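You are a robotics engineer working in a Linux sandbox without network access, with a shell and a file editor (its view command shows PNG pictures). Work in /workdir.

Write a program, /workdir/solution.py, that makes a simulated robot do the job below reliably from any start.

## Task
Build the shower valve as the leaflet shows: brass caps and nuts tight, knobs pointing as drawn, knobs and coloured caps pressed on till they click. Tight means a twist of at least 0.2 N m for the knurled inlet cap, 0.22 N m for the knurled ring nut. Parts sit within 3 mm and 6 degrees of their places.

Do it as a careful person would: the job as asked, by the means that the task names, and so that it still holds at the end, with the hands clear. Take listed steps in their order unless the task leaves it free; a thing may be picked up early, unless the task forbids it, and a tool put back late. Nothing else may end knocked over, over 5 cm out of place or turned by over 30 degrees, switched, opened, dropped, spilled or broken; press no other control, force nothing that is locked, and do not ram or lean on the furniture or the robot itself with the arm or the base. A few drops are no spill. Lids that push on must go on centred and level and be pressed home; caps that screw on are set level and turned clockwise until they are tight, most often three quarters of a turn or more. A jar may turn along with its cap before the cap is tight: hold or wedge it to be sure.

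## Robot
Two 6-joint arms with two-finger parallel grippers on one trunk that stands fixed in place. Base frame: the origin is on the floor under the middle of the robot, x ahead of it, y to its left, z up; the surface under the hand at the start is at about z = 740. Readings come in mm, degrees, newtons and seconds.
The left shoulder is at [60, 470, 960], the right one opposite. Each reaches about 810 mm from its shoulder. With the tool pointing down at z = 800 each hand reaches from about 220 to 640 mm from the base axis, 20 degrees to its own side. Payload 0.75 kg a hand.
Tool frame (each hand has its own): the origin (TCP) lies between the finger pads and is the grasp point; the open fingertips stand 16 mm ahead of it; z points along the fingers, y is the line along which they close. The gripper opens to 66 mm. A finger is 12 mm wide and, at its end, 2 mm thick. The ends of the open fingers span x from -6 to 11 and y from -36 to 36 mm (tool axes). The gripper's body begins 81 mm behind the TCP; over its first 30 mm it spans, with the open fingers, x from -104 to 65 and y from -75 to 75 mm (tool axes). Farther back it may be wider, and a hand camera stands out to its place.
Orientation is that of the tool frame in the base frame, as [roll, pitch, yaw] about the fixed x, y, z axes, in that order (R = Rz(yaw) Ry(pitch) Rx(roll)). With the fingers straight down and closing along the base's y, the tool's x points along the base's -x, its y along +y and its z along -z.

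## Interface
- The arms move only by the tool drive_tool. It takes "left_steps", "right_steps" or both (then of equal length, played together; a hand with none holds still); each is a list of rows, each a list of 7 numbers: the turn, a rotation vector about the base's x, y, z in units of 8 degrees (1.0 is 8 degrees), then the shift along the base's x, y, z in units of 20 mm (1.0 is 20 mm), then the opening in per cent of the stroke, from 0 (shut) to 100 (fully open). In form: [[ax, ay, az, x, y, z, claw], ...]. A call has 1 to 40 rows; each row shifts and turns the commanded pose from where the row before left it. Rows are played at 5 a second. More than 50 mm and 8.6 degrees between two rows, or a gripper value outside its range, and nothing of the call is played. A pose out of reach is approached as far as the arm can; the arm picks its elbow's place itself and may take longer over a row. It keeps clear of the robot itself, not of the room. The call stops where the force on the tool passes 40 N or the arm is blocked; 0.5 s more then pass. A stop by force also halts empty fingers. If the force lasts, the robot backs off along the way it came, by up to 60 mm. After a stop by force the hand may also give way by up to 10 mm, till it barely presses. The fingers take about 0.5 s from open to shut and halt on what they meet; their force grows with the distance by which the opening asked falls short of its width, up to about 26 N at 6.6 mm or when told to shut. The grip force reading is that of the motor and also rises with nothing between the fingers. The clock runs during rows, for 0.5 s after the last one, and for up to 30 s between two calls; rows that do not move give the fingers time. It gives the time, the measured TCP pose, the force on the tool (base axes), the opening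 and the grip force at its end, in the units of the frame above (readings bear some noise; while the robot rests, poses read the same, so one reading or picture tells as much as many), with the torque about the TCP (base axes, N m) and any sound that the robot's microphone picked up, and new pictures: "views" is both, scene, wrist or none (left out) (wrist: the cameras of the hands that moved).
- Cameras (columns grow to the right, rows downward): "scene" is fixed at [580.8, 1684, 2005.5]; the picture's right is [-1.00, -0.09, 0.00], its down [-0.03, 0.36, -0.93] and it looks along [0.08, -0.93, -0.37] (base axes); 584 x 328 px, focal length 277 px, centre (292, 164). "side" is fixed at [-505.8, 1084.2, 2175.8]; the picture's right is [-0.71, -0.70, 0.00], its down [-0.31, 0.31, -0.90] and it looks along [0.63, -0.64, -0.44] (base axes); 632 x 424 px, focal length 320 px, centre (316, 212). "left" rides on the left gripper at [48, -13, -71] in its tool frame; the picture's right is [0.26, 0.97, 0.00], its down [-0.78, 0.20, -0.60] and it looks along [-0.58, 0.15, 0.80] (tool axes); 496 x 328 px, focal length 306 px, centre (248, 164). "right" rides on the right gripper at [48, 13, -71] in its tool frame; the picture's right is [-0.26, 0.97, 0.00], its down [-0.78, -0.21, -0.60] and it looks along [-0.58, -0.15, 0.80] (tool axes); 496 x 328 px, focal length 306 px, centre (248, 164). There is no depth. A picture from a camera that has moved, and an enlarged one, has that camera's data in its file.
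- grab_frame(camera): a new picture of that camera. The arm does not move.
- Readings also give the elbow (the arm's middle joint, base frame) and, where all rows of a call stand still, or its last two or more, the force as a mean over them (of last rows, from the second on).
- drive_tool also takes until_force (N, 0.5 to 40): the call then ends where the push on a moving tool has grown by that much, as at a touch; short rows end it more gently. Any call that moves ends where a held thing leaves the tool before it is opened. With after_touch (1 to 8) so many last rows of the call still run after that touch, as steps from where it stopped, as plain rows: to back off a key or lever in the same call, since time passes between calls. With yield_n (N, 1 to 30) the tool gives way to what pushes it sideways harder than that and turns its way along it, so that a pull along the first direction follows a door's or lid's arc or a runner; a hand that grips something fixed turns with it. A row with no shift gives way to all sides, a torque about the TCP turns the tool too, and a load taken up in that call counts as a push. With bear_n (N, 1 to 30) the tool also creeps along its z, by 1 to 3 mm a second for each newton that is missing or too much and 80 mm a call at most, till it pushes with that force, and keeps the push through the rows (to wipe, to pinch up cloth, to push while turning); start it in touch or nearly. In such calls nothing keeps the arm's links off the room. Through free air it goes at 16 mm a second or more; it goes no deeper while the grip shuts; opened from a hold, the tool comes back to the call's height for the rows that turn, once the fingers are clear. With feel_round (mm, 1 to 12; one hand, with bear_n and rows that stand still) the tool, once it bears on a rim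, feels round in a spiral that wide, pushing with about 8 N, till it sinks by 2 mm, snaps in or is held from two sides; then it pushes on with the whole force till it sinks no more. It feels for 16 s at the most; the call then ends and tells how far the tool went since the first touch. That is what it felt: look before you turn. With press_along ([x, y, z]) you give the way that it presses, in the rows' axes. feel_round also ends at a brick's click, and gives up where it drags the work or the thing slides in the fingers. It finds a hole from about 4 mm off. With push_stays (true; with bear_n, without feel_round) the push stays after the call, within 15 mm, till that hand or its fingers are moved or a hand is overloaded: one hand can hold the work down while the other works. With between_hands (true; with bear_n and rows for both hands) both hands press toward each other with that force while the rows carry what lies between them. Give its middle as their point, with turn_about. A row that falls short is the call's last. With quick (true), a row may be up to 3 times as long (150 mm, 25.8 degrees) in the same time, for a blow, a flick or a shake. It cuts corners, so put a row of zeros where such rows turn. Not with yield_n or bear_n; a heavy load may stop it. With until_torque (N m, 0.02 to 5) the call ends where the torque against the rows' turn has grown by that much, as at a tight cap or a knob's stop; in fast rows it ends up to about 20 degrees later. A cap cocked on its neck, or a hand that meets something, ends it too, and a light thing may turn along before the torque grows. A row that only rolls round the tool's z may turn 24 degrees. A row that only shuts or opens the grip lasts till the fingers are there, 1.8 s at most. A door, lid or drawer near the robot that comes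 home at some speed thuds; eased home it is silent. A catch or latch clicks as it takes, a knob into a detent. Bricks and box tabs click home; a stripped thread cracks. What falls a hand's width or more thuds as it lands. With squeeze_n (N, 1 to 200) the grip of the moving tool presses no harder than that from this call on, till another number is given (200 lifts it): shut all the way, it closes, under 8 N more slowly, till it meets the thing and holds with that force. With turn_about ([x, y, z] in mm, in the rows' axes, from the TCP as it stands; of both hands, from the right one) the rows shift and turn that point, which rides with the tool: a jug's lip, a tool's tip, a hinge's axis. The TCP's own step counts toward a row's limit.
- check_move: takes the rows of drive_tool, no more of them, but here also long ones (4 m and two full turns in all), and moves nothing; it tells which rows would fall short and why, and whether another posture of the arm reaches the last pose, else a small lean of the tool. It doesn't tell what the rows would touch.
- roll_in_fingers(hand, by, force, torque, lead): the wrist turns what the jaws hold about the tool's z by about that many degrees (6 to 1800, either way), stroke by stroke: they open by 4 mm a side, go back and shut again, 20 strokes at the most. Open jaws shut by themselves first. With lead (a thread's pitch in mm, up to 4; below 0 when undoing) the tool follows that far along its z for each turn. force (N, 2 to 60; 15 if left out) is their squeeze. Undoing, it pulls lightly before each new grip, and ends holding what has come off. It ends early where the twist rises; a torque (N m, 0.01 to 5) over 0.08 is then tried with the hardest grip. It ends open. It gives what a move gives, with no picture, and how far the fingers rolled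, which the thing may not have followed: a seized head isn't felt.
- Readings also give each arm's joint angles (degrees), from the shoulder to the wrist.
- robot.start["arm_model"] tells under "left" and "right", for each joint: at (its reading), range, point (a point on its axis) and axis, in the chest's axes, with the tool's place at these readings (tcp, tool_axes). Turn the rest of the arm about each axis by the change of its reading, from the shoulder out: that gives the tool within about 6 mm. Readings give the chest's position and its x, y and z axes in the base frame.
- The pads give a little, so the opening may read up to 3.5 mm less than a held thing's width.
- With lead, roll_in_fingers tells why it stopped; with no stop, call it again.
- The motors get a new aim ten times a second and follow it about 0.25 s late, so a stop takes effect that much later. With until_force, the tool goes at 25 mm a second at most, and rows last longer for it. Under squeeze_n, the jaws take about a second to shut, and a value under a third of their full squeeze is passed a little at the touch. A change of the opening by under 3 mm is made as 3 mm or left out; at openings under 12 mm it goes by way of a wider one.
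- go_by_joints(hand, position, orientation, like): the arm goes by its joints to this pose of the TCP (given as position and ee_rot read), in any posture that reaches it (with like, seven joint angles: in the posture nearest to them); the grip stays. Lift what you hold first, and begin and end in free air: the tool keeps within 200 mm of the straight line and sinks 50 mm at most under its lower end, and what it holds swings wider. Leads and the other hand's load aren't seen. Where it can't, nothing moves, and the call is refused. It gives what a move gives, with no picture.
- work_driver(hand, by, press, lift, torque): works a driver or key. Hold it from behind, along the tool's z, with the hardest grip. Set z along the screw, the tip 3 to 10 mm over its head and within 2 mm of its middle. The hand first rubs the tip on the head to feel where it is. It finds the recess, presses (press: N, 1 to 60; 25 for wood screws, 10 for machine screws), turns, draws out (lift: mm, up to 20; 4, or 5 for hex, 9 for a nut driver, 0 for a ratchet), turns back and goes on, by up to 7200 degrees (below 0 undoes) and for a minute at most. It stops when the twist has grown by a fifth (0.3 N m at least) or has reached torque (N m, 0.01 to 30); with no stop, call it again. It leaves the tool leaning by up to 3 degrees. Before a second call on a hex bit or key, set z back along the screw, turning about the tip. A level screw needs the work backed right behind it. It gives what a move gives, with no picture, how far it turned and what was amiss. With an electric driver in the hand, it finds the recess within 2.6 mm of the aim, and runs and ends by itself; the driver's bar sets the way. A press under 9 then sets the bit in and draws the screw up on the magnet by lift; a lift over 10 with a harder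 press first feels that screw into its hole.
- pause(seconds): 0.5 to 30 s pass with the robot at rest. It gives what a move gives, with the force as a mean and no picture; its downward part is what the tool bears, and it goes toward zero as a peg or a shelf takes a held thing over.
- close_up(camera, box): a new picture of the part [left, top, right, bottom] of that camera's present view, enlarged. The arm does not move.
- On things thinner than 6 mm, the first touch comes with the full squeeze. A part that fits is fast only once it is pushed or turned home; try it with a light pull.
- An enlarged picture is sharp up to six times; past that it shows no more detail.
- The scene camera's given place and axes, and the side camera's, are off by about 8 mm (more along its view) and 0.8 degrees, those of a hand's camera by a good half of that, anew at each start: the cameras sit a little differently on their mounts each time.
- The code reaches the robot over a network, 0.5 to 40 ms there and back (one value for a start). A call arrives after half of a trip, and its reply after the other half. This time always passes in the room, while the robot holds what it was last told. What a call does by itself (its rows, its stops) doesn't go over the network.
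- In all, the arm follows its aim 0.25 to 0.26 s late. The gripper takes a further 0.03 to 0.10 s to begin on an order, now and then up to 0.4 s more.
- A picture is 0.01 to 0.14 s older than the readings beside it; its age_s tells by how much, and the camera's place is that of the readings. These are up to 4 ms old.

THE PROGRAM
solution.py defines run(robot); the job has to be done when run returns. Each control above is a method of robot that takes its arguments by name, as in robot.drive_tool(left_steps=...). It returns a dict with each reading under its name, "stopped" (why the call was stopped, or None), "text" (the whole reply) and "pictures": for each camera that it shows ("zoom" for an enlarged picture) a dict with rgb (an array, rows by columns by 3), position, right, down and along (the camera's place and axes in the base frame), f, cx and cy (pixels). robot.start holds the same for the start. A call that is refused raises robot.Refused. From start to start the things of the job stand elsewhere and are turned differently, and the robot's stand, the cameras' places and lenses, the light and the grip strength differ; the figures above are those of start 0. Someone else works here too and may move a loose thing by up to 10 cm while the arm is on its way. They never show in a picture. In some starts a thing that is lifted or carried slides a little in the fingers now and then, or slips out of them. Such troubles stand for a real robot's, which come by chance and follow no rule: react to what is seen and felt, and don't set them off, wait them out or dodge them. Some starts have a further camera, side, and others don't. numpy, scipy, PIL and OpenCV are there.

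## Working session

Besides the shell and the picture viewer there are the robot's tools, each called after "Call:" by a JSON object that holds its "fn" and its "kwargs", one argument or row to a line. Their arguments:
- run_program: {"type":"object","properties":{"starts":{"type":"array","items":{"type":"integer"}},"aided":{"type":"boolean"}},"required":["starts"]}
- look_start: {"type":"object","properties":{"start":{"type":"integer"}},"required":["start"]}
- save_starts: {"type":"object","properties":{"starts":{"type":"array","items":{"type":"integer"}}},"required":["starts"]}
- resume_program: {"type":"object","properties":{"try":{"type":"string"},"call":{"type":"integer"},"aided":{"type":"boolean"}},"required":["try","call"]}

Start 0 reads:
t: 0.0
left_position: [427.9, 390.6, 1036.7]
left_ee_rot: [179.9, -0.6, -180.0]
left_force: [0.0, 0.1, -0.7]
left_torque: [0.0, 0.02, -0.03]
left_gripper_width: 65.9
left_finger_force: 0.1
left_joint angles: [12.2, 3.8, 0.0, 89.9, 0.0, 86.9, 12.1]
left_elbow: [137.3, 453.2, 1255.1]
right_position: [351.9, -35.4, 962.6]
right_ee_rot: [-179.3, -0.4, -179.9]
right_force: [-0.1, -0.5, 0.2]
right_torque: [0.0, 0.05, 0.0]
right_gripper_width: 65.9
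right_finger_force: 0.0
right_joint angles: [56.1, 36.5, 0.0, 54.2, 0.0, 90.1, 56.0]
right_elbow: [186.1, -282.0, 1166.1]
chest position: [0.1, -0.0, 960.0]
chest axes: [[1.0, 0.0, 0.0], [0.0, 1.0, 0.0], [0.0, 0.0, 1.0]]
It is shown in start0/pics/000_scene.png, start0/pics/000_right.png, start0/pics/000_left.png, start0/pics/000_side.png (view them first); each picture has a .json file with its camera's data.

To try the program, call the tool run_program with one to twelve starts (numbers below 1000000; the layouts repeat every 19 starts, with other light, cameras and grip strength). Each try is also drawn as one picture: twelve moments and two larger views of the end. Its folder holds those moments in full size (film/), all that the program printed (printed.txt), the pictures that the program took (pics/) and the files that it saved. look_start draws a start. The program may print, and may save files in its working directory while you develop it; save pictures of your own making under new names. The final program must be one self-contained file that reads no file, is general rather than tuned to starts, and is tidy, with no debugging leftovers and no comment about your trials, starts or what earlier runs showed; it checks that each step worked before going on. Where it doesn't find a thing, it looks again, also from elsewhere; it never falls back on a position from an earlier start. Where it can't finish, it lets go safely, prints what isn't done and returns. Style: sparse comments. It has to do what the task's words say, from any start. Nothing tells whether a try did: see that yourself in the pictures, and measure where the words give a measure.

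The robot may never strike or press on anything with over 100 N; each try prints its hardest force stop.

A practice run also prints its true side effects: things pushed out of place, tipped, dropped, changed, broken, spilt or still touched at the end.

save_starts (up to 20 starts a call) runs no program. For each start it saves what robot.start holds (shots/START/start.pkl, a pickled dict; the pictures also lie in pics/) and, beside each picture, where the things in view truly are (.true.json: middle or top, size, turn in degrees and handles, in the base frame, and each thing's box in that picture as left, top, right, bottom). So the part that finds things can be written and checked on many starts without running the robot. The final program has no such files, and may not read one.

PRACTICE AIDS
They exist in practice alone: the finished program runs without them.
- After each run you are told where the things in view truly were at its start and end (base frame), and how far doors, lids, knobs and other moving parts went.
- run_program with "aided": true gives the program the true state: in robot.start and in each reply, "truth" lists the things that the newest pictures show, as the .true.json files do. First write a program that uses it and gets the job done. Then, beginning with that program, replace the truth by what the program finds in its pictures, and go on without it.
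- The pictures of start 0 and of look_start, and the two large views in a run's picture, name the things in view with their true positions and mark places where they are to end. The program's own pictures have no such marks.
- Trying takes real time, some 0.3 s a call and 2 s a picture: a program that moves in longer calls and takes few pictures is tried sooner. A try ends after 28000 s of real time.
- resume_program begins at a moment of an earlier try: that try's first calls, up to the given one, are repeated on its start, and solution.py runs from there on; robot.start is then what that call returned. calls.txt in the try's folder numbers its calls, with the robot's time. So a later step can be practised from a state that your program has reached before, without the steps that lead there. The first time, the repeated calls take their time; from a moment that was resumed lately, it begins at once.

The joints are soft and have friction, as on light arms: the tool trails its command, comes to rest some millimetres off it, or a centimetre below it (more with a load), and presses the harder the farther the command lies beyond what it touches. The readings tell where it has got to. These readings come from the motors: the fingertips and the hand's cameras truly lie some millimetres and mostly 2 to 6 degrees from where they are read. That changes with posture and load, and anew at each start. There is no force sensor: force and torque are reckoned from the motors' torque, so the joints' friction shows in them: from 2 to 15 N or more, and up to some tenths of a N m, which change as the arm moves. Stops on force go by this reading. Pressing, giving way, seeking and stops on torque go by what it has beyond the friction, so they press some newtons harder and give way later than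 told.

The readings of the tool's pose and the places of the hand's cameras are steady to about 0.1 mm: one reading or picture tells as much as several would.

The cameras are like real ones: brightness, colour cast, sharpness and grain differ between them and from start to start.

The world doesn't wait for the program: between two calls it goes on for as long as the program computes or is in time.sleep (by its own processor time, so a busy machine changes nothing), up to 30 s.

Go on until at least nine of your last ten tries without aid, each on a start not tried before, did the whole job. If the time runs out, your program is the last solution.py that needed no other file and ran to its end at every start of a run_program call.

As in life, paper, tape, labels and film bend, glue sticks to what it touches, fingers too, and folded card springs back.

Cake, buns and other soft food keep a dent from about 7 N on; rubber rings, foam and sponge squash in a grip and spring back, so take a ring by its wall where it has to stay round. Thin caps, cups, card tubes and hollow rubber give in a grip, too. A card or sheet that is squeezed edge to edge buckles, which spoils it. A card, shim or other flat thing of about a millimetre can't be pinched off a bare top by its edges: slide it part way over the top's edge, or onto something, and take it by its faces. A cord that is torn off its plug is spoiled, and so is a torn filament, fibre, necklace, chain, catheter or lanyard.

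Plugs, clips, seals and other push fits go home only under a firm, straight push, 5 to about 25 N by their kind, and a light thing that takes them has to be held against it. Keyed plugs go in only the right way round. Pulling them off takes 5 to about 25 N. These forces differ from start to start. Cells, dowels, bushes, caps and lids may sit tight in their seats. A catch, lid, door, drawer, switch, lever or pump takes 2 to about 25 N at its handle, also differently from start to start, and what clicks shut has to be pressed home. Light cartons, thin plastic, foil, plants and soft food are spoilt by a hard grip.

```bash
cd /workdir; ls -laR . | head -50; cat start0/pics/*.json; nproc; free -g; python3 -V
```

```text
.:
total 16
drwxr-xr-x  4 agent agent 4096 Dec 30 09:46 .
drwxr-xr-x 22 root  root  4096 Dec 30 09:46 ..
drwxr-xr-x  2 agent agent 4096 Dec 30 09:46 pics
drwxr-xr-x  3 agent agent 4096 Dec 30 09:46 start0

./pics:
total 8
drwxr-xr-x 2 agent agent 4096 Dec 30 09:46 .
drwxr-xr-x 4 agent agent 4096 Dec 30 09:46 ..

./start0:
total 12
drwxr-xr-x 3 agent agent 4096 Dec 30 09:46 .
drwxr-xr-x 4 agent agent 4096 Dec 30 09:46 ..
drwxr-xr-x 2 agent agent 4096 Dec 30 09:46 pics

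./start0/pics:
total 1256
drwxr-xr-x 2 agent agent   4096 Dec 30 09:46 .
drwxr-xr-x 3 agent agent   4096 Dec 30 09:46 ..
-rw-r--r-- 1 agent agent    196 Jan  1  1970 000_left.json
-rw-r--r-- 1 agent agent 256834 Jan  1  1970 000_left.png
-rw-r--r-- 1 agent agent    197 Jan  1  1970 000_right.json
-rw-r--r-- 1 agent agent 194659 Jan  1  1970 000_right.png
-rw-r--r-- 1 agent agent    198 Jan  1  1970 000_scene.json
-rw-r--r-- 1 agent agent 328707 Jan  1  1970 000_scene.png
-rw-r--r-- 1 agent agent    199 Jan  1  1970 000_side.json
-rw-r--r-- 1 agent agent 474502 Jan  1  1970 000_side.png
{"position": [380.4, 377.6, 1108.5], "right": [-0.2543, 0.9671, 0.0045], "down": [0.7818, 0.2028, 0.5896], "along": [0.5693, 0.1534, -0.8077], "f": 306.4, "cx": 248.0, "cy": 164.0, "age_s": 0.042}{"position": [304.2, -21.4, 1033.3], "right": [0.2557, 0.9667, -0.0131], "down": [0.7801, -0.1983, 0.5935], "along": [0.5711, -0.162, -0.8048], "f": 306.4, "cx": 248.0, "cy": 164.0, "age_s": 0.031}{"position": [580.8, 1684.0, 2005.5], "right": [-0.9961, -0.0884, 0.0], "down": [-0.0324, 0.3647, -0.9306], "along": [0.0823, -0.9269, -0.3661], "f": 277.0, "cx": 292.0, "cy": 164.0, "age_s": 0.027}{"position": [-505.8, 1084.2, 2175.8], "right": [-0.7119, -0.7023, 0.0], "down": [-0.3091, 0.3133, -0.8979], "along": [0.6306, -0.6392, -0.4401], "f": 320.2, "cx": 316.0, "cy": 212.0, "age_s": 0.049}2
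               total        used        free      shared  buff/cache   available
Mem:               3           0           3           0           0           3
Swap:              0           0           0
Python 3.13.15
```

View /workdir/start0/pics/000_scene.png

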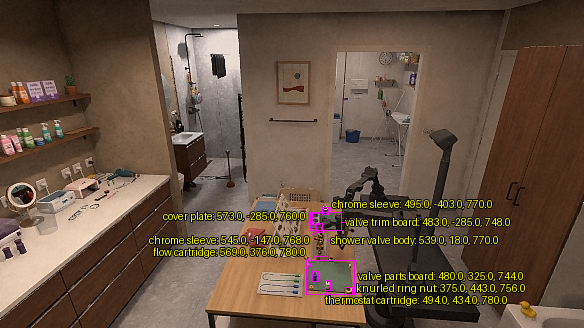

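View /workdir/start0/pics/000_right.png

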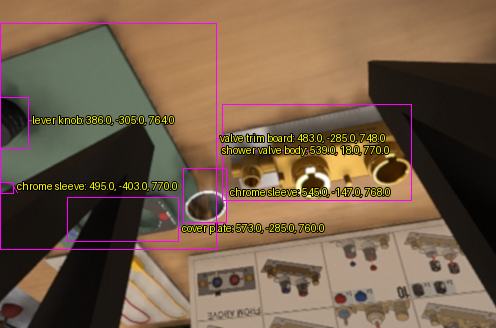

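View /workdir/start0/pics/000_left.png

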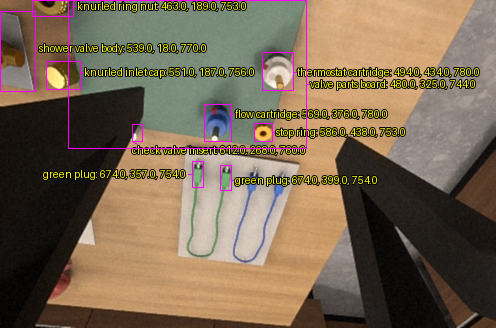

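View /workdir/start0/pics/000_side.png

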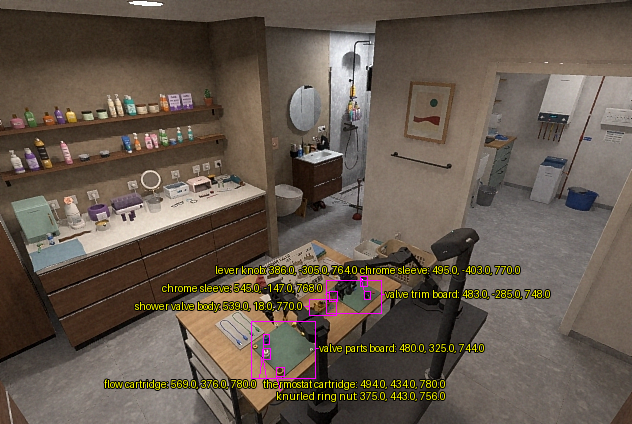

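Call:
{"fn": "save_starts", "kwargs": {
  "starts": [0,1,2,3,4,5,6,7,8,9,10,11,12,13,14,15,16,17,18]
}}

```text
shots/0: start.pkl, pics/000_scene.true.json, pics/000_right.true.json, pics/000_left.true.json, pics/000_side.true.json
shots/1: start.pkl, pics/000_scene.true.json, pics/000_right.true.json, pics/000_left.true.json, pics/000_side.true.json
shots/2: start.pkl, pics/000_scene.true.json, pics/000_right.true.json, pics/000_left.true.json
shots/3: start.pkl, pics/000_scene.true.json, pics/000_right.true.json, pics/000_left.true.json, pics/000_side.true.json
shots/4: start.pkl, pics/000_scene.true.json, pics/000_right.true.json, pics/000_left.true.json, pics/000_side.true.json
shots/5: start.pkl, pics/000_scene.true.json, pics/000_right.true.json, pics/000_left.true.json, pics/000_side.true.json
shots/6: start.pkl, pics/000_scene.true.json, pics/000_right.true.json, pics/000_left.true.json, pics/000_side.true.json
shots/7: start.pkl, pics/000_scene.true.json, pics/000_right.true.json, pics/000_left.true.json, pics/000_side.true.json
shots/8: start.pkl, pics/000_scene.true.json, pics/000_right.true.json, pics/000_left.true.json, pics/000_side.true.json
shots/9: start.pkl, pics/000_scene.true.json, pics/000_right.true.json, pics/000_left.true.json, pics/000_side.true.json
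shots/10: start.pkl, pics/000_scene.true.json, pics/000_right.true.json, pics/000_left.true.json
shots/11: start.pkl, pics/000_scene.true.json, pics/000_right.true.json, pics/000_left.true.json
shots/12: start.pkl, pics/000_scene.true.json, pics/000_right.true.json, pics/000_left.true.json
shots/13: start.pkl, pics/000_scene.true.json, pics/000_right.true.json, pics/000_left.true.json
shots/14: start.pkl, pics/000_scene.true.json, pics/000_right.true.json, pics/000_left.true.json, pics/000_side.true.json
shots/15: start.pkl, pics/000_scene.true.json, pics/000_right.true.json, pics/000_left.true.json, pics/000_side.true.json
shots/16: start.pkl, pics/000_scene.true.json, pics/000_right.true.json, pics/000_left.true.json, pics/000_side.true.json
shots/17: start.pkl, pics/000_scene.true.json, pics/000_right.true.json, pics/000_left.true.json, pics/000_side.true.json
shots/18: start.pkl, pics/000_scene.true.json, pics/000_right.true.json, pics/000_left.true.json
```

```bash
cd /workdir; ls shots/0 shots/0/pics; for c in scene right left side; do echo == $c; cat shots/0/pics/000_$c.true.json; echo; done; python3 -c "
import pickle
d=pickle.load(open('shots/0/start.pkl','rb'))
for k,v in d.items():
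    if k!='pictures': print(k,':',v)
print({k:list(v.keys()) for k,v in d['pictures'].items()})
"
```

```text
shots/0:
pics
start.pkl

shots/0/pics:
000_left.json
000_left.png
000_left.true.json
000_right.json
000_right.png
000_right.true.json
000_scene.json
000_scene.png
000_scene.true.json
000_side.json
000_side.png
000_side.true.json
== scene
{"time_s": 0.0, "things": [{"name": "shower valve body", "centre": [539.0, 18.0, 770.0], "size": [250.0, 99.0, 60.0], "yaw": -92.0, "tilt": 0, "foot_top_z": [740.0, 800.0], "box": [313, 230, 327, 256]}, {"name": "check valve insert", "centre": [612.0, 268.0, 760.0], "size": [14.0, 14.0, 24.0], "yaw": -109.0, "tilt": 0, "foot_top_z": [748.0, 772.0]}, {"name": "chrome sleeve", "centre": [545.0, -147.0, 768.0], "size": [45.0, 45.0, 45.0], "yaw": -163.0, "tilt": 15, "foot_top_z": [739.0, 797.0], "box": [316, 223, 322, 232]}, {"name": "chrome sleeve", "centre": [495.0, -403.0, 770.0], "size": [45.0, 45.0, 45.0], "yaw": -62.0, "tilt": 0, "foot_top_z": [748.0, 793.0], "box": [322, 207, 328, 214]}, {"name": "thermostat cartridge", "centre": [494.0, 434.0, 780.0], "size": [34.0, 34.0, 65.0], "yaw": -14.0, "tilt": 0, "foot_top_z": [748.0, 813.0], "box": [325, 280, 330, 290]}, {"name": "flow cartridge", "centre": [569.0, 376.0, 780.0], "size": [34.0, 34.0, 65.0], "yaw": -69.0, "tilt": 0, "foot_top_z": [748.0, 813.0], "box": [312, 271, 318, 281]}, {"name": "stop ring", "centre": [586.0, 438.0, 753.0], "size": [23.0, 23.0, 10.0], "yaw": 95.0, "tilt": 0, "foot_top_z": [748.0, 758.0]}, {"name": "cover plate", "centre": [573.0, -285.0, 760.0], "size": [156.0, 60.0, 8.0], "yaw": -90.0, "tilt": 0, "foot_top_z": [756.0, 764.0], "box": [312, 213, 319, 224]}, {"name": "knurled inlet cap", "centre": [551.0, 187.0, 756.0], "size": [27.0, 27.0, 24.0],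 "yaw": 146.0, "tilt": 20, "foot_top_z": [738.0, 773.0]}, {"name": "knurled ring nut", "centre": [463.0, 189.0, 753.0], "size": [40.0, 40.0, 16.0], "yaw": -31.0, "tilt": 16, "foot_top_z": [738.0, 768.0]}, {"name": "knurled ring nut", "centre": [375.0, 443.0, 756.0], "size": [40.0, 40.0, 16.0], "yaw": 85.0, "tilt": 0, "foot_top_z": [748.0, 764.0], "box": [345, 287, 352, 294]}, {"name": "lever knob", "centre": [386.0, -305.0, 764.0], "size": [41.0, 63.0, 32.0], "yaw": -125.0, "tilt": 0, "foot_top_z": [748.0, 780.0]}, {"name": "valve parts board", "centre": [480.0, 325.0, 744.0], "size": [250.0, 270.0, 8.0], "yaw": -90.0, "tilt": 0, "foot_top_z": [740.0, 748.0], "box": [306, 260, 354, 294]}, {"name": "valve trim board", "centre": [483.0, -285.0, 748.0], "size": [250.0, 270.0, 16.0], "yaw": -90.0, "tilt": 0, "foot_top_z": [740.0, 756.0], "box": [310, 212, 341, 230]}, {"name": "green plug", "centre": [674.0, 399.0, 754.0], "size": [13.0, 13.0, 48.0], "yaw": -90.0, "tilt": 90, "foot_top_z": [748.0, 761.0]}, {"name": "green plug", "centre": [674.0, 357.0, 754.0], "size": [13.0, 13.0, 48.0], "yaw": -90.0, "tilt": 90, "foot_top_z": [748.0, 761.0]}]}
== right
{"time_s": 0.0, "things": [{"name": "shower valve body", "centre": [539.0, 18.0, 770.0], "size": [250.0, 99.0, 60.0], "yaw": -92.0, "tilt": 0, "foot_top_z": [740.0, 800.0], "box": [222, 104, 411, 200]}, {"name": "check valve insert", "centre": [612.0, 268.0, 760.0], "size": [14.0, 14.0, 24.0], "yaw": -109.0, "tilt": 0, "foot_top_z": [748.0, 772.0]}, {"name": "chrome sleeve", "centre": [545.0, -147.0, 768.0], "size": [45.0, 45.0, 45.0], "yaw": -163.0, "tilt": 15, "foot_top_z": [739.0, 797.0], "box": [183, 168, 226, 222]}, {"name": "chrome sleeve", "centre": [495.0, -403.0, 770.0], "size": [45.0, 45.0, 45.0], "yaw": -62.0, "tilt":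 0, "foot_top_z": [748.0, 793.0], "box": [0, 182, 13, 193]}, {"name": "thermostat cartridge", "centre": [494.0, 434.0, 780.0], "size": [34.0, 34.0, 65.0], "yaw": -14.0, "tilt": 0, "foot_top_z": [748.0, 813.0]}, {"name": "flow cartridge", "centre": [569.0, 376.0, 780.0], "size": [34.0, 34.0, 65.0], "yaw": -69.0, "tilt": 0, "foot_top_z": [748.0, 813.0]}, {"name": "stop ring", "centre": [586.0, 438.0, 753.0], "size": [23.0, 23.0, 10.0], "yaw": 95.0, "tilt": 0, "foot_top_z": [748.0, 758.0]}, {"name": "cover plate", "centre": [573.0, -285.0, 760.0], "size": [156.0, 60.0, 8.0], "yaw": -90.0, "tilt": 0, "foot_top_z": [756.0, 764.0], "box": [67, 197, 178, 241]}, {"name": "knurled inlet cap", "centre": [551.0, 187.0, 756.0], "size": [27.0, 27.0, 24.0], "yaw": 146.0, "tilt": 20, "foot_top_z": [738.0, 773.0]}, {"name": "knurled ring nut", "centre": [463.0, 189.0, 753.0], "size": [40.0, 40.0, 16.0], "yaw": -31.0, "tilt": 16, "foot_top_z": [738.0, 768.0]}, {"name": "knurled ring nut", "centre": [375.0, 443.0, 756.0], "size": [40.0, 40.0, 16.0], "yaw": 85.0, "tilt": 0, "foot_top_z": [748.0, 764.0]}, {"name": "lever knob", "centre": [386.0, -305.0, 764.0], "size": [41.0, 63.0, 32.0], "yaw": -125.0, "tilt": 0, "foot_top_z": [748.0, 780.0], "box": [0, 97, 28, 148]}, {"name": "valve parts board", "centre": [480.0, 325.0, 744.0], "size": [250.0, 270.0, 8.0], "yaw": -90.0, "tilt": 0, "foot_top_z": [740.0, 748.0]}, {"name": "valve trim board", "centre": [483.0, -285.0, 748.0], "size": [250.0, 270.0, 16.0], "yaw": -90.0, "tilt": 0, "foot_top_z": [740.0, 756.0], "box": [0, 23, 216, 249]}, {"name": "green plug", "centre": [674.0, 399.0, 754.0], "size": [13.0, 13.0, 48.0], "yaw": -90.0, "tilt": 90, "foot_top_z": [748.0, 761.0]}, {"name": "green plug", "centre": [674.0, 357.0, 754.0], "size": [13.0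, 13.0, 48.0], "yaw": -90.0, "tilt": 90, "foot_top_z": [748.0, 761.0]}]}
== left
{"time_s": 0.0, "things": [{"name": "shower valve body", "centre": [539.0, 18.0, 770.0], "size": [250.0, 99.0, 60.0], "yaw": -92.0, "tilt": 0, "foot_top_z": [740.0, 800.0], "box": [0, 11, 35, 91]}, {"name": "check valve insert", "centre": [612.0, 268.0, 760.0], "size": [14.0, 14.0, 24.0], "yaw": -109.0, "tilt": 0, "foot_top_z": [748.0, 772.0], "box": [132, 124, 142, 141]}, {"name": "chrome sleeve", "centre": [545.0, -147.0, 768.0], "size": [45.0, 45.0, 45.0], "yaw": -163.0, "tilt": 15, "foot_top_z": [739.0, 797.0]}, {"name": "chrome sleeve", "centre": [495.0, -403.0, 770.0], "size": [45.0, 45.0, 45.0], "yaw": -62.0, "tilt": 0, "foot_top_z": [748.0, 793.0]}, {"name": "thermostat cartridge", "centre": [494.0, 434.0, 780.0], "size": [34.0, 34.0, 65.0], "yaw": -14.0, "tilt": 0, "foot_top_z": [748.0, 813.0], "box": [262, 52, 293, 90]}, {"name": "flow cartridge", "centre": [569.0, 376.0, 780.0], "size": [34.0, 34.0, 65.0], "yaw": -69.0, "tilt": 0, "foot_top_z": [748.0, 813.0], "box": [204, 104, 231, 141]}, {"name": "stop ring", "centre": [586.0, 438.0, 753.0], "size": [23.0, 23.0, 10.0], "yaw": 95.0, "tilt": 0, "foot_top_z": [748.0, 758.0], "box": [254, 123, 272, 141]}, {"name": "cover plate", "centre": [573.0, -285.0, 760.0], "size": [156.0, 60.0, 8.0], "yaw": -90.0, "tilt": 0, "foot_top_z": [756.0, 764.0]}, {"name": "knurled inlet cap", "centre": [551.0, 187.0, 756.0], "size": [27.0, 27.0, 24.0], "yaw": 146.0, "tilt": 20, "foot_top_z": [738.0, 773.0], "box": [46, 61, 80, 89]}, {"name": "knurled ring nut", "centre": [463.0, 189.0, 753.0], "size": [40.0, 40.0, 16.0], "yaw": -31.0, "tilt": 16, "foot_top_z": [738.0, 768.0], "box": [32, 0, 73, 16]}, {"name": "knurled ring nut", "centre": [375.0, 443.0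, 756.0], "size": [40.0, 40.0, 16.0], "yaw": 85.0, "tilt": 0, "foot_top_z": [748.0, 764.0]}, {"name": "lever knob", "centre": [386.0, -305.0, 764.0], "size": [41.0, 63.0, 32.0], "yaw": -125.0, "tilt": 0, "foot_top_z": [748.0, 780.0]}, {"name": "valve parts board", "centre": [480.0, 325.0, 744.0], "size": [250.0, 270.0, 8.0], "yaw": -90.0, "tilt": 0, "foot_top_z": [740.0, 748.0], "box": [68, 0, 306, 148]}, {"name": "valve trim board", "centre": [483.0, -285.0, 748.0], "size": [250.0, 270.0, 16.0], "yaw": -90.0, "tilt": 0, "foot_top_z": [740.0, 756.0]}, {"name": "green plug", "centre": [674.0, 399.0, 754.0], "size": [13.0, 13.0, 48.0], "yaw": -90.0, "tilt": 90, "foot_top_z": [748.0, 761.0], "box": [220, 165, 231, 190]}, {"name": "green plug", "centre": [674.0, 357.0, 754.0], "size": [13.0, 13.0, 48.0], "yaw": -90.0, "tilt": 90, "foot_top_z": [748.0, 761.0], "box": [192, 161, 203, 187]}]}
== side
{"time_s": 0.0, "things": [{"name": "shower valve body", "centre": [539.0, 18.0, 770.0], "size": [250.0, 99.0, 60.0], "yaw": -92.0, "tilt": 0, "foot_top_z": [740.0, 800.0], "box": [309, 299, 336, 315]}, {"name": "check valve insert", "centre": [612.0, 268.0, 760.0], "size": [14.0, 14.0, 24.0], "yaw": -109.0, "tilt": 0, "foot_top_z": [748.0, 772.0]}, {"name": "chrome sleeve", "centre": [545.0, -147.0, 768.0], "size": [45.0, 45.0, 45.0], "yaw": -163.0, "tilt": 15, "foot_top_z": [739.0, 797.0], "box": [329, 291, 337, 301]}, {"name": "chrome sleeve", "centre": [495.0, -403.0, 770.0], "size": [45.0, 45.0, 45.0], "yaw": -62.0, "tilt": 0, "foot_top_z": [748.0, 793.0], "box": [360, 276, 367, 286]}, {"name": "thermostat cartridge", "centre": [494.0, 434.0, 780.0], "size": [34.0, 34.0, 65.0], "yaw": -14.0, "tilt": 0, "foot_top_z": [748.0, 813.0], "box": [263, 348, 270, 359]}, {"name": "flow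 cartridge", "centre": [569.0, 376.0, 780.0], "size": [34.0, 34.0, 65.0], "yaw": -69.0, "tilt": 0, "foot_top_z": [748.0, 813.0], "box": [263, 334, 269, 344]}, {"name": "stop ring", "centre": [586.0, 438.0, 753.0], "size": [23.0, 23.0, 10.0], "yaw": 95.0, "tilt": 0, "foot_top_z": [748.0, 758.0]}, {"name": "cover plate", "centre": [573.0, -285.0, 760.0], "size": [156.0, 60.0, 8.0], "yaw": -90.0, "tilt": 0, "foot_top_z": [756.0, 764.0]}, {"name": "knurled inlet cap", "centre": [551.0, 187.0, 756.0], "size": [27.0, 27.0, 24.0], "yaw": 146.0, "tilt": 20, "foot_top_z": [738.0, 773.0]}, {"name": "knurled ring nut", "centre": [463.0, 189.0, 753.0], "size": [40.0, 40.0, 16.0], "yaw": -31.0, "tilt": 16, "foot_top_z": [738.0, 768.0]}, {"name": "knurled ring nut", "centre": [375.0, 443.0, 756.0], "size": [40.0, 40.0, 16.0], "yaw": 85.0, "tilt": 0, "foot_top_z": [748.0, 764.0], "box": [276, 367, 284, 376]}, {"name": "lever knob", "centre": [386.0, -305.0, 764.0], "size": [41.0, 63.0, 32.0], "yaw": -125.0, "tilt": 0, "foot_top_z": [748.0, 780.0], "box": [364, 291, 370, 299]}, {"name": "valve parts board", "centre": [480.0, 325.0, 744.0], "size": [250.0, 270.0, 8.0], "yaw": -90.0, "tilt": 0, "foot_top_z": [740.0, 748.0], "box": [251, 321, 315, 378]}, {"name": "valve trim board", "centre": [483.0, -285.0, 748.0], "size": [250.0, 270.0, 16.0], "yaw": -90.0, "tilt": 0, "foot_top_z": [740.0, 756.0], "box": [326, 280, 381, 313]}, {"name": "green plug", "centre": [674.0, 399.0, 754.0], "size": [13.0, 13.0, 48.0], "yaw": -90.0, "tilt": 90, "foot_top_z": [748.0, 761.0]}, {"name": "green plug", "centre": [674.0, 357.0, 754.0], "size": [13.0, 13.0, 48.0], "yaw": -90.0, "tilt": 90, "foot_top_z": [748.0, 761.0]}]}
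stopped : None
text : t: 0.0
left_position: [427.9, 390.6, 1036.7]
left_ee_rot: [179.9, -0.6, -180.0]
left_force: [0.0, 0.1, -0.7]
left_torque: [0.0, 0.02, -0.03]
left_gripper_width: 65.9
left_finger_force: 0.1
left_joint angles: [12.2, 3.8, 0.0, 89.9, 0.0, 86.9, 12.1]
left_elbow: [137.3, 453.2, 1255.1]
right_position: [351.9, -35.4, 962.6]
right_ee_rot: [-179.3, -0.4, -179.9]
right_force: [-0.1, -0.5, 0.2]
right_torque: [0.0, 0.05, 0.0]
right_gripper_width: 65.9
right_finger_force: 0.0
right_joint angles: [56.1, 36.5, 0.0, 54.2, 0.0, 90.1, 56.0]
right_elbow: [186.1, -282.0, 1166.1]
chest position: [0.1, -0.0, 960.0]
chest axes: [[1.0, 0.0, 0.0], [0.0, 1.0, 0.0], [0.0, 0.0, 1.0]]
t : 0.0
left_position : [427.9, 390.6, 1036.7]
left_ee_rot : [179.9, -0.6, -180.0]
left_force : [0.0, 0.1, -0.7]
left_torque : [0.0, 0.02, -0.03]
left_gripper_width : 65.9
left_finger_force : 0.1
left_joint angles : [12.2, 3.8, 0.0, 89.9, 0.0, 86.9, 12.1]
left_elbow : [137.3, 453.2, 1255.1]
right_position : [351.9, -35.4, 962.6]
right_ee_rot : [-179.3, -0.4, -179.9]
right_force : [-0.1, -0.5, 0.2]
right_torque : [0.0, 0.05, 0.0]
right_gripper_width : 65.9
right_finger_force : 0.0
right_joint angles : [56.1, 36.5, 0.0, 54.2, 0.0, 90.1, 56.0]
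right_elbow : [186.1, -282.0, 1166.1]
chest position : [0.1, -0.0, 960.0]
chest axes : [[1.0, 0.0, 0.0], [0.0, 1.0, 0.0], [0.0, 0.0, 1.0]]
arm_model : {'left': {'at': [12.21, 3.78, 0.0, 89.92, -0.01, 86.92, 12.12], 'range': [[-175.0, 175.0], [-104.0, 70.0], [0.0, 0.0], [2.0, 178.0], [-175.0, 175.0], [-105.0, 126.0], [-175.0, 175.0]], 'point': [[60.0, 470.0, -48.1], [60.0, 470.0, 0.0], [60.0, 470.0, 0.0], [137.4, 453.3, 295.4], [332.5, 411.1, 282.5], [430.0, 390.0, 276.1], [428.9, 390.2, 171.4]], 'axis': [[0.0, 0.0, -1.0], [0.2114, 0.9774, 0.0], [0.0, 0.0, 0.0], [0.2114, 0.9774, 0.0], [-0.9754, 0.211, 0.0645], [0.2114, 0.9774, 0.0002], [0.0105, -0.0025, 0.9999]], 'slides': [False, False, False, False, False, False, False], 'tcp': [428.0, 390.5, 76.4], 'tool_axes': [[-1.0, 0.0008, 0.0097], [0.0008, 1.0, 0.0025], [-0.0097, 0.0025, -0.9999]]}, 'right': {'at': [56.12, 36.49, 0.0, 54.18, 0.0, 90.12, 56.01], 'range': [[-175.0, 175.0], [-104.0, 70.0], [0.0, 0.0], [2.0, 178.0], [-175.0, 175.0], [-105.0, 126.0], [-175.0, 175.0]], 'point': [[60.0, -470.0, -48.0], [60.0, -470.0, 0.0], [60.0, -470.0, 0.0], [186.2, -282.2, 205.8], [297.6, -116.1, 203.4], [353.4, -33.1, 202.3], [352.6, -34.3, 97.5]], 'axis': [[0.0, 0.0, 1.0], [-0.8302, 0.5575, 0.0], [0.0, 0.0, 0.0], [-0.8302, 0.5575, 0.0], [0.5575, 0.8301, -0.0117], [-0.8302, 0.5575, 0.0001], [-0.0078, -0.0114, -0.9999]], 'slides': [False, False, False, False, False, False, False], 'tcp': [351.9, -35.4, 2.5], 'tool_axes': [[-1.0, -0.0011, 0.007], [-0.0012, 0.9999, -0.0114], [-0.007, -0.0114, -0.9999]]}}
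{'scene': ['position', 'right', 'down', 'along', 'f', 'cx', 'cy', 'age_s', 'rgb'], 'right': ['position', 'right', 'down', 'along', 'f', 'cx', 'cy', 'age_s', 'rgb'], 'left': ['position', 'right', 'down', 'along', 'f', 'cx', 'cy', 'age_s', 'rgb'], 'side': ['position', 'right', 'down', 'along', 'f', 'cx', 'cy', 'age_s', 'rgb']}
```

```bash
cd /workdir; python3 -c "
import json,pickle
for s in range(19):
    d=json.load(open(f'shots/{s}/pics/000_scene.true.json'))
    st=pickle.load(open(f'shots/{s}/start.pkl','rb'))
    print('==',s, st['left_position'],st['right_position'],st['chest position'],{k:(v['rgb'].shape,v['f']) for k,v in st['pictures'].items()})
    for t in sorted(d['things'],key=lambda t:t['name']):
        print('   ',t['name'],[int(x) for x in t['centre']],[int(x) for x in t['size']],int(t['yaw']),t['tilt'],[int(x) for x in t['foot_top_z']], {k:v for k,v in t.items() if k not in ('name','centre','size','yaw','tilt','foot_top_z','box')} or '')
" | head -150
```

```text
== 0 [427.9, 390.6, 1036.7] [351.9, -35.4, 962.6] [0.1, -0.0, 960.0] {'scene': ((328, 584, 3), 277.0), 'right': ((328, 496, 3), 306.4), 'left': ((328, 496, 3), 306.4), 'side': ((424, 632, 3), 320.2)}
    check valve insert [612, 268, 760] [14, 14, 24] -109 0 [748, 772] 
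    chrome sleeve [545, -147, 768] [45, 45, 45] -163 15 [739, 797] 
    chrome sleeve [495, -403, 770] [45, 45, 45] -62 0 [748, 793] 
    cover plate [573, -285, 760] [156, 60, 8] -90 0 [756, 764] 
    flow cartridge [569, 376, 780] [34, 34, 65] -69 0 [748, 813] 
    green plug [674, 399, 754] [13, 13, 48] -90 90 [748, 761] 
    green plug [674, 357, 754] [13, 13, 48] -90 90 [748, 761] 
    knurled inlet cap [551, 187, 756] [27, 27, 24] 146 20 [738, 773] 
    knurled ring nut [463, 189, 753] [40, 40, 16] -31 16 [738, 768] 
    knurled ring nut [375, 443, 756] [40, 40, 16] 85 0 [748, 764] 
    lever knob [386, -305, 764] [41, 63, 32] -125 0 [748, 780] 
    shower valve body [539, 18, 770] [250, 99, 60] -92 0 [740, 800] 
    stop ring [586, 438, 753] [23, 23, 10] 95 0 [748, 758] 
    thermostat cartridge [494, 434, 780] [34, 34, 65] -14 0 [748, 813] 
    valve parts board [480, 325, 744] [250, 270, 8] -90 0 [740, 748] 
    valve trim board [483, -285, 748] [250, 270, 16] -90 0 [740, 756] 
== 1 [320.6, 269.3, 1093.1] [348.3, -65.4, 1026.9] [-0.0, -0.1, 960.1] {'scene': ((328, 584, 3), 205.0), 'right': ((328, 496, 3), 306.4), 'left': ((328, 496, 3), 306.4), 'side': ((424, 632, 3), 582.5)}
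    check valve insert [412, 201, 760] [14, 14, 24] -62 0 [748, 772] 
    chrome sleeve [330, -223, 770] [45, 45, 45] 28 0 [748, 793] 
    chrome sleeve [364, -467, 770] [45, 45, 45] -83 0 [748, 793] 
    cover plate [503, -342, 760] [156, 60, 8] -90 0 [756, 764] 
    flow cartridge [505, 272, 780] [34, 34, 65] -90 0 [748, 813] 
    index cap [486, -219, 755] [25, 25, 14] 93 0 [748, 762] 
    index cap [380, -289, 755] [21, 21, 14] 15 0 [748, 762] 
    knurled inlet cap [306, 232, 760] [27, 27, 24] -103 0 [748, 771] 
    knurled inlet cap [480, 191, 760] [27, 27, 24] -113 0 [748, 771] 
    knurled ring nut [300, 331, 756] [40, 40, 16] 176 0 [748, 764] 
    knurled ring nut [519, 332, 756] [40, 40, 16] 122 0 [748, 764] 
    lever knob [400, -350, 764] [41, 63, 32] -130 0 [748, 780] 
    shower valve body [465, -25, 770] [250, 99, 60] 76 0 [740, 800] 
    stop ring [416, 141, 750] [23, 23, 10] 105 24 [739, 760] 
    temperature knob [459, -463, 764] [41, 46, 32] -168 0 [748, 780] 
    thermostat cartridge [449, 289, 780] [34, 34, 65] 9 0 [748, 813] 
== 2 [316.7, 414.6, 1076.6] [353.2, 15.0, 962.5] [-0.0, -0.2, 960.0] {'scene': ((328, 584, 3), 270.8), 'right': ((328, 496, 3), 306.4), 'left': ((328, 496, 3), 306.4)}
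    check valve insert [552, 452, 760] [14, 14, 24] -146 0 [748, 772] 
    chrome sleeve [308, -303, 770] [45, 45, 45] -92 0 [748, 793] 
    cover plate [504, -234, 760] [156, 60, 8] -87 0 [756, 764] 
    flow cartridge [492, 472, 780] [34, 34, 65] -24 0 [748, 813] 
    index cap [364, -139, 755] [25, 25, 14] -67 0 [748, 762] 
    index cap [396, -297, 755] [21, 21, 14] -158 0 [748, 762] 
    knurled inlet cap [445, 334, 760] [27, 27, 24] 80 0 [748, 771] 
    knurled inlet cap [578, 358, 754] [27, 27, 24] -98 90 [735, 772] 
    knurled ring nut [311, 263, 756] [40, 40, 16] 83 0 [748, 764] 
    knurled ring nut [371, 365, 756] [40, 40, 16] -46 0 [748, 764] 
    lever knob [382, -233, 764] [41, 63, 32] -74 0 [748, 780] 
    shower valve body [487, 45, 770] [250, 99, 60] -58 0 [740, 800] 
    stop ring [425, 503, 753] [23, 23, 10] 146 0 [748, 758] 
    temperature knob [296, -185, 764] [41, 46, 32] -169 0 [748, 780] 
    thermostat cartridge [380, 303, 780] [34, 34, 65] 103 0 [748, 813] 
    valve trim board [414, -238, 748] [250, 270, 16] -87 0 [740, 756] 
== 3 [319.9, 270.8, 1079.0] [349.5, -51.7, 964.2] [-0.1, -0.0, 960.0] {'scene': ((328, 584, 3), 202.7), 'right': ((328, 496, 3), 306.4), 'left': ((328, 496, 3), 306.4), 'side': ((424, 632, 3), 392.4)}
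    check valve insert [593, 301, 760] [14, 14, 24] 95 0 [748, 772] 
    check valve insert [476, 372, 760] [14, 14, 24] 26 0 [748, 772] 
    chrome sleeve [415, -397, 770] [45, 45, 45] -163 0 [748, 793] 
    chrome sleeve [600, -171, 767] [45, 45, 45] 7 14 [738, 797] 
    cover plate [558, -302, 760] [156, 60, 8] -95 0 [756, 764] 
    flow cartridge [533, 292, 780] [34, 34, 65] -101 0 [748, 813] 
    index cap [336, -174, 749] [21, 21, 14] 107 65 [733, 766] 
    knurled inlet cap [577, 231, 760] [27, 27, 24] -166 0 [748, 771] 
    knurled inlet cap [422, 203, 760] [27, 27, 24] 145 0 [748, 771] 
    knurled ring nut [395, 295, 756] [40, 40, 16] 27 0 [748, 764] 
    knurled ring nut [495, 453, 755] [40, 40, 16] -101 23 [739, 772] 
    lever knob [362, -291, 764] [41, 63, 32] -16 0 [748, 780] 
    shower valve body [480, 37, 770] [250, 99, 60] -82 0 [740, 800] 
    stop ring [342, 371, 752] [23, 23, 10] -164 42 [739, 765] 
    temperature knob [476, -229, 764] [41, 46, 32] -124 0 [748, 780] 
    thermostat cartridge [427, 355, 780] [34, 34, 65] -95 0 [748, 813] 
== 4 [408.8, 349.0, 995.5] [352.0, -39.0, 985.8] [0.0, 0.1, 959.9] {'scene': ((328, 584, 3), 254.0), 'right': ((328, 496, 3), 306.4), 'left': ((328, 496, 3), 306.4), 'side': ((424, 632, 3), 327.0)}
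    blue plug [622, 391, 754] [13, 13, 52] -90 90 [748, 761] 
    check valve insert [453, 221, 760] [14, 14, 24] -8 0 [748, 772] 
    check valve insert [527, 381, 760] [14, 14, 24] 164 0 [748, 772] 
    chrome sleeve [431, -214, 770] [45, 45, 45] -73 0 [748, 793] 
    chrome sleeve [551, -200, 767] [45, 45, 45] -49 14 [738, 797] 
    cover plate [520, -335, 760] [156, 60, 8] -90 0 [756, 764] 
    flow cartridge [306, 169, 780] [34, 34, 65] -5 0 [748, 813] 
    green plug [624, 349, 754] [13, 13, 48] -90 90 [748, 761] 
    knurled inlet cap [313, 255, 760] [27, 27, 24] 125 0 [748, 771] 
    knurled inlet cap [558, 241, 756] [27, 27, 24] 160 20 [739, 773] 
    knurled ring nut [373, 399, 753] [40, 40, 16] -79 15 [739, 767] 
    lever knob [310, -375, 764] [41, 63, 32] -146 0 [748, 780] 
    shower valve body [480, -9, 770] [250, 99, 60] 127 0 [740, 800] 
    temperature knob [361, -274, 764] [41, 46, 32] 83 0 [748, 780] 
    thermostat cartridge [515, 325, 780] [34, 34, 65] -12 0 [748, 813] 
    valve parts board [410, 263, 744] [250, 270, 8] -89 0 [740, 748] 
== 5 [307.0, 177.3, 1087.9] [333.6, -117.5, 1007.4] [0.0, 0.1, 960.0] {'scene': ((328, 584, 3), 232.7), 'right': ((328, 496, 3), 306.4), 'left': ((328, 496, 3), 306.4), 'side': ((424, 632, 3), 390.7)}
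    check valve insert [273, 390, 747] [14, 14, 24] -89 90 [737, 757] 
    check valve insert [342, 228, 760] [14, 14, 24] -147 0 [748, 772] 
    chrome sleeve [450, -198, 768] [45, 45, 45] -56 17 [738, 798] 
    chrome sleeve [397, -306, 770] [45, 45, 45] -176 0 [748, 793] 
    cover plate [508, -330, 760] [156, 60, 8] -85 0 [756, 764] 
    flow cartridge [561, 273, 780] [34, 34, 65] 1 0 [748, 813] 
    index cap [335, -470, 755] [25, 25, 14] -20 0 [748, 762] 
    knurled inlet cap [383, 154, 760] [27, 27, 24] -50 0 [748, 771] 
    knurled inlet cap [273, 267, 754] [27, 27, 24] -178 90 [740, 767] 
    knurled ring nut [445, 354, 756] [40, 40, 16] -88 0 [748, 764] 
    knurled ring nut [316, 179, 756] [40, 40, 16] -85 0 [748, 764] 
    lever knob [329, -346, 764] [41, 63, 32] -85 0 [748, 780] 
    shower valve body [413, -16, 770] [250, 99, 60] -27 0 [740, 800] 
    stop ring [533, 152, 753] [23, 23, 10] 127 0 [748, 758] 
    temperature knob [331, -265, 764] [41, 46, 32] -85 0 [748, 780] 
    thermostat cartridge [554, 380, 780] [34, 34, 65] -88 0 [748, 813] 
== 6 [343.4, 239.4, 1022.0] [351.8, -38.5, 984.9] [0.1, 0.1, 960.0] {'scene': ((328, 584, 3), 318.2), 'right': ((328, 496, 3), 306.4), 'left': ((328, 496, 3), 306.4), 'side': ((424, 632, 3), 270.8)}
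    check valve insert [349, 367, 760] [14, 14, 24] 77 0 [748, 772] 
    chrome sleeve [465, -122, 770] [45, 45, 45] -162 0 [748, 793] 
    chrome sleeve [431, -245, 770] [45, 45, 45] -89 0 [748, 793] 
    cover plate [521, -244, 760] [156, 60, 8] -89 0 [756, 764] 
    flow cartridge [468, 201, 755] [34, 34, 65] -18 108 [722, 787] 
    index cap [439, -345, 755] [21, 21, 14] 72 0 [748, 762] 
    knurled inlet cap [398, 321, 760] [27, 27, 24] -112 0 [748, 771] 
    knurled ring nut [384, 498, 756] [40, 40, 16] 137 0 [748, 764] 
    knurled ring nut [561, 258, 753] [40, 40, 16] -173 15 [739, 767] 
    lever knob [343, -246, 764] [41, 63, 32] -89 0 [748, 780] 
    shower valve body [493, 65, 770] [250, 99, 60] -119 0 [740, 800] 
    stop ring [449, 383, 753] [23, 23, 10] -145 0 [748, 758] 
    temperature knob [546, -125, 764] [41, 46, 32] -12 0 [748, 780] 
    thermostat cartridge [554, 375, 780] [34, 34, 65] 93 0 [748, 813] 
    valve parts board [430, 383, 744] [250, 270, 8] -88 0 [740, 748] 
    valve trim board [431, -245, 748] [250, 270, 16] -89 0 [740, 756] 
== 7 [404.9, 273.7, 1028.2] [341.8, -94.4, 1036.3] [-0.1, 0.1, 960.1] {'scene': ((328, 584, 3), 238.9), 'right': ((328, 496, 3), 306.4), 'left': ((328, 496, 3), 306.4), 'side': ((424, 632, 3), 354.4)}
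    chrome sleeve [434, -464, 770] [45, 45, 45] 6 0 [748, 793] 
    chrome sleeve [416, -319, 770] [45, 45, 45] 50 0 [748, 793] 
    cover plate [517, -364, 760] [156, 60, 8] -90 0 [756, 764] 
    flow cartridge [415, 155, 780] [34, 34, 65] 77 0 [748, 813] 
    green plug [624, 307, 754] [13, 13, 48] -90 90 [748, 761] 
    index cap [375, -419, 755] [25, 25, 14] 83 0 [748, 762] 
    index cap [399, -259, 755] [21, 21, 14] 139 0 [748, 762] 
    knurled inlet cap [484, 268, 760] [27, 27, 24] 12 0 [748, 771] 
    knurled ring nut [335, 352, 756] [40, 40, 16] 44 0 [748, 764] 
    knurled ring nut [311, 283, 756] [40, 40, 16] 36 0 [748, 764] 
    lever knob [338, -364, 764] [41, 63, 32] -90 0 [748, 780] 
    shower valve body [437, -52, 770] [250, 99, 60] -36 0 [740, 800] 
    stop ring [554, 305, 753] [23, 23, 10] -32 0 [748, 758] 
    temperature knob [295, -258, 764] [41, 46, 32] -169 0 [748, 780] 
    thermostat cartridge [470, 385, 780] [34, 34, 65] 137 0 [748, 813] 
    valve parts board [430, 275, 744] [250, 270, 8] -90 0 [740, 748] 
== 8 [433.7, 392.3, 1073.2] [353.9, -8.0, 987.8] [-0.1, 0.0, 959.8] {'scene': ((328, 584, 3), 246.0), 'right': ((328, 496, 3), 306.4), 'left': ((328, 496, 3), 306.4), 'side': ((424, 632, 3), 301.9)}
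    check valve insert [558, 175, 747] [14, 14, 24] 1 90 [737, 757] 
    check valve insert [457, 313, 760] [14, 14, 24] 97 0 [748, 772] 
    chrome sleeve [472, -179, 770] [45, 45, 45] 21 0 [748, 793] 
    chrome sleeve [472, -292, 770] [45, 45, 45] -111 0 [748, 793] 
    cover plate [562, -244, 760] [156, 60, 8] -90 0 [756, 764] 
    flow cartridge [537, 513, 758] [34, 34, 65] -5 76 [727, 789] 
    index cap [340, -338, 755] [25, 25, 14] -134 0 [748, 762] 
    knurled inlet cap [635, 226, 754] [27, 27, 24] 88 90 [735, 772] 
    knurled inlet cap [407, 297, 760] [27, 27, 24] 152 0 [748, 771] 
    knurled ring nut [462, 202, 756] [40, 40, 16] 177 0 [748, 764] 
    knurled ring nut [533, 305, 756] [40, 40, 16] -99 0 [748, 764] 
    lever knob [378, -248, 764] [41, 63, 32] -179 0 [748, 780] 
    shower valve body [494, 55, 770] [250, 99, 60] 169 0 [740, 800] Exception ignored on flushing sys.stdout:
BrokenPipeError: [Errno 32] Broken pipe
```

```bash
cd /workdir; python3 -c "
import json,pickle
for s in range(8,19):
    d=json.load(open(f'shots/{s}/pics/000_scene.true.json'))
    st=pickle.load(open(f'shots/{s}/start.pkl','rb'))
    print('==',s, st['left_position'],st['right_position'])
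    print('; '.join(f\"{t['name'].replace('knurled ','').replace(' cartridge','').replace('check valve insert','check').replace('chrome ','')} {[int(x) for x in t['centre']]} y{int(t['yaw'])}\"+(f\" T{t['tilt']}\" if t['tilt'] else '') for t in sorted(d['things'],key=lambda t:t['name'])))
"; python3 -c "
from PIL import Image
import pickle
ims=[]
W=Image.new('RGB',(496*4,328*3))
for i,s in enumerate(range(1,7)):
    st=pickle.load(open(f'/workdir/shots/{s}/start.pkl','rb'))
    W.paste(Image.fromarray(st['pictures']['right']['rgb']),((i%2)*992,(i//2)*328))
    W.paste(Image.fromarray(st['pictures']['left']['rgb']),((i%2)*992+496,(i//2)*328))
W.save('/tmp/m.png')
"; pip list 2>/dev/null
```

```text
== 8 [433.7, 392.3, 1073.2] [353.9, -8.0, 987.8]
check [558, 175, 747] y1 T90; check [457, 313, 760] y97; sleeve [472, -179, 770] y21; sleeve [472, -292, 770] y-111; cover plate [562, -244, 760] y-90; flow [537, 513, 758] y-5 T76; index cap [340, -338, 755] y-134; inlet cap [635, 226, 754] y88 T90; inlet cap [407, 297, 760] y152; ring nut [462, 202, 756] y177; ring nut [533, 305, 756] y-99; lever knob [378, -248, 764] y-179; shower valve body [494, 55, 770] y169; stop ring [614, 328, 753] y-174; temperature knob [533, -367, 764] y-42; thermostat [473, 397, 780] y22
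== 9 [302.2, 360.6, 1091.7] [285.0, 50.4, 963.2]
check [355, 399, 760] y147; check [492, 402, 760] y56; sleeve [393, -156, 770] y-160; sleeve [390, -252, 770] y-65; cover plate [470, -185, 760] y-90; flow [402, 422, 780] y28; index cap [368, -84, 755] y-138; inlet cap [471, 455, 760] y150; inlet cap [359, 327, 760] y-135; ring nut [295, 539, 756] y-141; ring nut [289, 472, 756] y-92; lever knob [268, -184, 764] y-45; shower valve body [397, 93, 770] y-57; stop ring [473, 540, 753] y-69; temperature knob [300, -105, 764] y-90; thermostat [408, 552, 780] y63
== 10 [348.9, 398.5, 1053.3] [353.3, 5.1, 961.8]
check [264, 204, 760] y-72; check [237, 454, 752] y-175; sleeve [288, -192, 770] y106; sleeve [365, -247, 770] y-79; cover plate [470, -285, 760] y-90; flow [487, 511, 754] y55 T107; index cap [465, -153, 747] y-172 T4; inlet cap [220, 308, 754] y-173 T90; inlet cap [503, 218, 760] y-172; ring nut [359, 285, 756] y98; ring nut [376, 213, 756] y-59; lever knob [291, -285, 764] y-90; shower valve body [422, 48, 770] y-168; stop ring [402, 390, 753] y87; temperature knob [352, -424, 761] y-22 T16; thermostat [506, 375, 780] y-48
== 11 [267.4, 112.8, 1082.0] [278.3, -81.2, 1059.7]
check [553, 195, 760] y163; check [348, 211, 760] y42; sleeve [520, -522, 768] y-169 T16; sleeve [558, -264, 770] y115; cover plate [570, -385, 760] y-90; flow [593, 329, 780] y-29; index cap [462, -389, 755] y109; inlet cap [382, 74, 754] y179 T90; inlet cap [384, 144, 760] y-140; ring nut [518, 295, 756] y-131; ring nut [503, 137, 756] y102; lever knob [391, -385, 764] y-90; shower valve body [536, -55, 770] y84; stop ring [392, 209, 753] y-147; temperature knob [412, -293, 764] y-68; thermostat [464, 397, 757] y-1 T83
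== 12 [264.8, 119.3, 1082.3] [340.6, -97.3, 985.8]
check [473, 146, 760] y99; check [375, 213, 760] y78; sleeve [267, -311, 770] y-82; sleeve [267, -504, 770] y-49; cover plate [463, -398, 760] y-85; flow [247, 135, 780] y-70; index cap [369, -297, 755] y-40; inlet cap [324, 349, 760] y52; inlet cap [510, 256, 760] y180; ring nut [392, 317, 756] y78; ring nut [322, 132, 756] y99; lever knob [398, -484, 764] y13; shower valve body [371, -149, 770] y-179; stop ring [470, 226, 753] y-80; temperature knob [293, -387, 764] y-6; thermostat [500, 310, 780] y53
== 13 [356.8, 410.8, 1063.1] [353.7, 6.3, 962.3]
check [368, 498, 760] y-171; sleeve [381, -129, 770] y97; sleeve [259, -372, 769] y-32 T19; cover plate [464, -240, 760] y-87; flow [429, 299, 780] y27; index cap [325, -337, 755] y114; inlet cap [514, 318, 760] y129; inlet cap [288, 283, 760] y137; ring nut [442, 510, 753] y91 T17; ring nut [295, 403, 756] y-102; lever knob [286, -251, 764] y-87; shower valve body [365, 123, 770] y158; stop ring [409, 421, 753] y154; temperature knob [300, -126, 764] y-139; thermostat [464, 555, 758] y55 T83; valve parts board [380, 375, 744] y-90
== 14 [324.5, 427.0, 1014.5] [353.4, 2.4, 962.8]
check [535, 358, 760] y144; check [478, 357, 760] y149; sleeve [392, -116, 770] y60; sleeve [430, -185, 770] y-90; cover plate [520, -185, 760] y-90; flow [447, 245, 758] y-51 T76; inlet cap [385, 290, 756] y-19 T24; ring nut [339, 549, 756] y-43; ring nut [337, 444, 756] y77; lever knob [341, -185, 764] y-90; shower valve body [439, 117, 770] y129; stop ring [459, 484, 753] y-124; temperature knob [444, -321, 761] y95 T17; thermostat [398, 387, 780] y14; valve parts board [430, 425, 744] y-90; valve trim board [430, -185, 748] y-90
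== 15 [344.9, 236.5, 1059.8] [283.0, -62.9, 1058.6]
check [429, 349, 760] y-68; sleeve [461, -222, 768] y163 T17; sleeve [441, -415, 770] y-141; cover plate [522, -358, 760] y-90; flow [522, 191, 780] y-31; index cap [408, -326, 755] y78; index cap [313, -221, 750] y179 T90; inlet cap [384, 187, 760] y83; inlet cap [349, 256, 760] y-2; ring nut [419, 403, 753] y-139 T16; ring nut [442, 249, 756] y120; lever knob [343, -357, 764] y-90; shower valve body [497, -20, 770] y-108; stop ring [553, 263, 753] y133; temperature knob [393, -226, 763] y-12 T19; thermostat [320, 166, 780] y46
== 16 [418.7, 430.0, 1006.2] [352.2, -31.7, 964.1]
check [539, 194, 747] y-68 T90; check [376, 309, 760] y16; sleeve [355, -262, 770] y-86; sleeve [360, -342, 770] y-86; cover plate [450, -335, 760] y-86; flow [436, 355, 780] y115; index cap [291, -460, 755] y131; inlet cap [247, 359, 760] y84; inlet cap [476, 154, 760] y80; ring nut [360, 169, 756] y94; ring nut [279, 274, 756] y-159; lever knob [277, -376, 764] y104; shower valve body [410, -30, 770] y-26; stop ring [523, 338, 749] y-6 T21; temperature knob [371, -401, 764] y-92; thermostat [315, 350, 780] y-111
== 17 [317.0, 397.3, 1011.0] [353.6, 14.6, 961.9]
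check [508, 401, 760] y-117; sleeve [432, -64, 770] y20; sleeve [427, -147, 770] y-145; cover plate [518, -181, 760] y-92; flow [291, 526, 780] y-112; index cap [338, -312, 749] y156 T51; index cap [387, -294, 755] y-6; inlet cap [368, 315, 756] y22 T22; inlet cap [301, 474, 760] y-138; ring nut [454, 547, 756] y-113; ring nut [450, 354, 756] y-84; lever knob [410, -229, 764] y36; shower valve body [412, 101, 770] y168; stop ring [503, 362, 753] y-29; temperature knob [339, -55, 764] y-41; thermostat [430, 409, 780] y73
== 18 [454.7, 283.5, 994.1] [277.3, -84.1, 1063.0]
check [533, 174, 760] y-35; sleeve [431, -469, 768] y-119 T16; sleeve [479, -198, 768] y-123 T17; cover plate [516, -336, 760] y-93; flow [546, 297, 780] y-107; index cap [335, -438, 755] y-159; index cap [377, -409, 755] y-93; inlet cap [316, 345, 760] y-5; inlet cap [451, 210, 760] y135; ring nut [382, 361, 756] y147; ring nut [373, 293, 756] y122; lever knob [337, -327, 764] y-93; shower valve body [526, -10, 770] y-76; stop ring [287, 231, 753] y-171; temperature knob [335, -220, 764] y42; thermostat [454, 339, 780] y17
```

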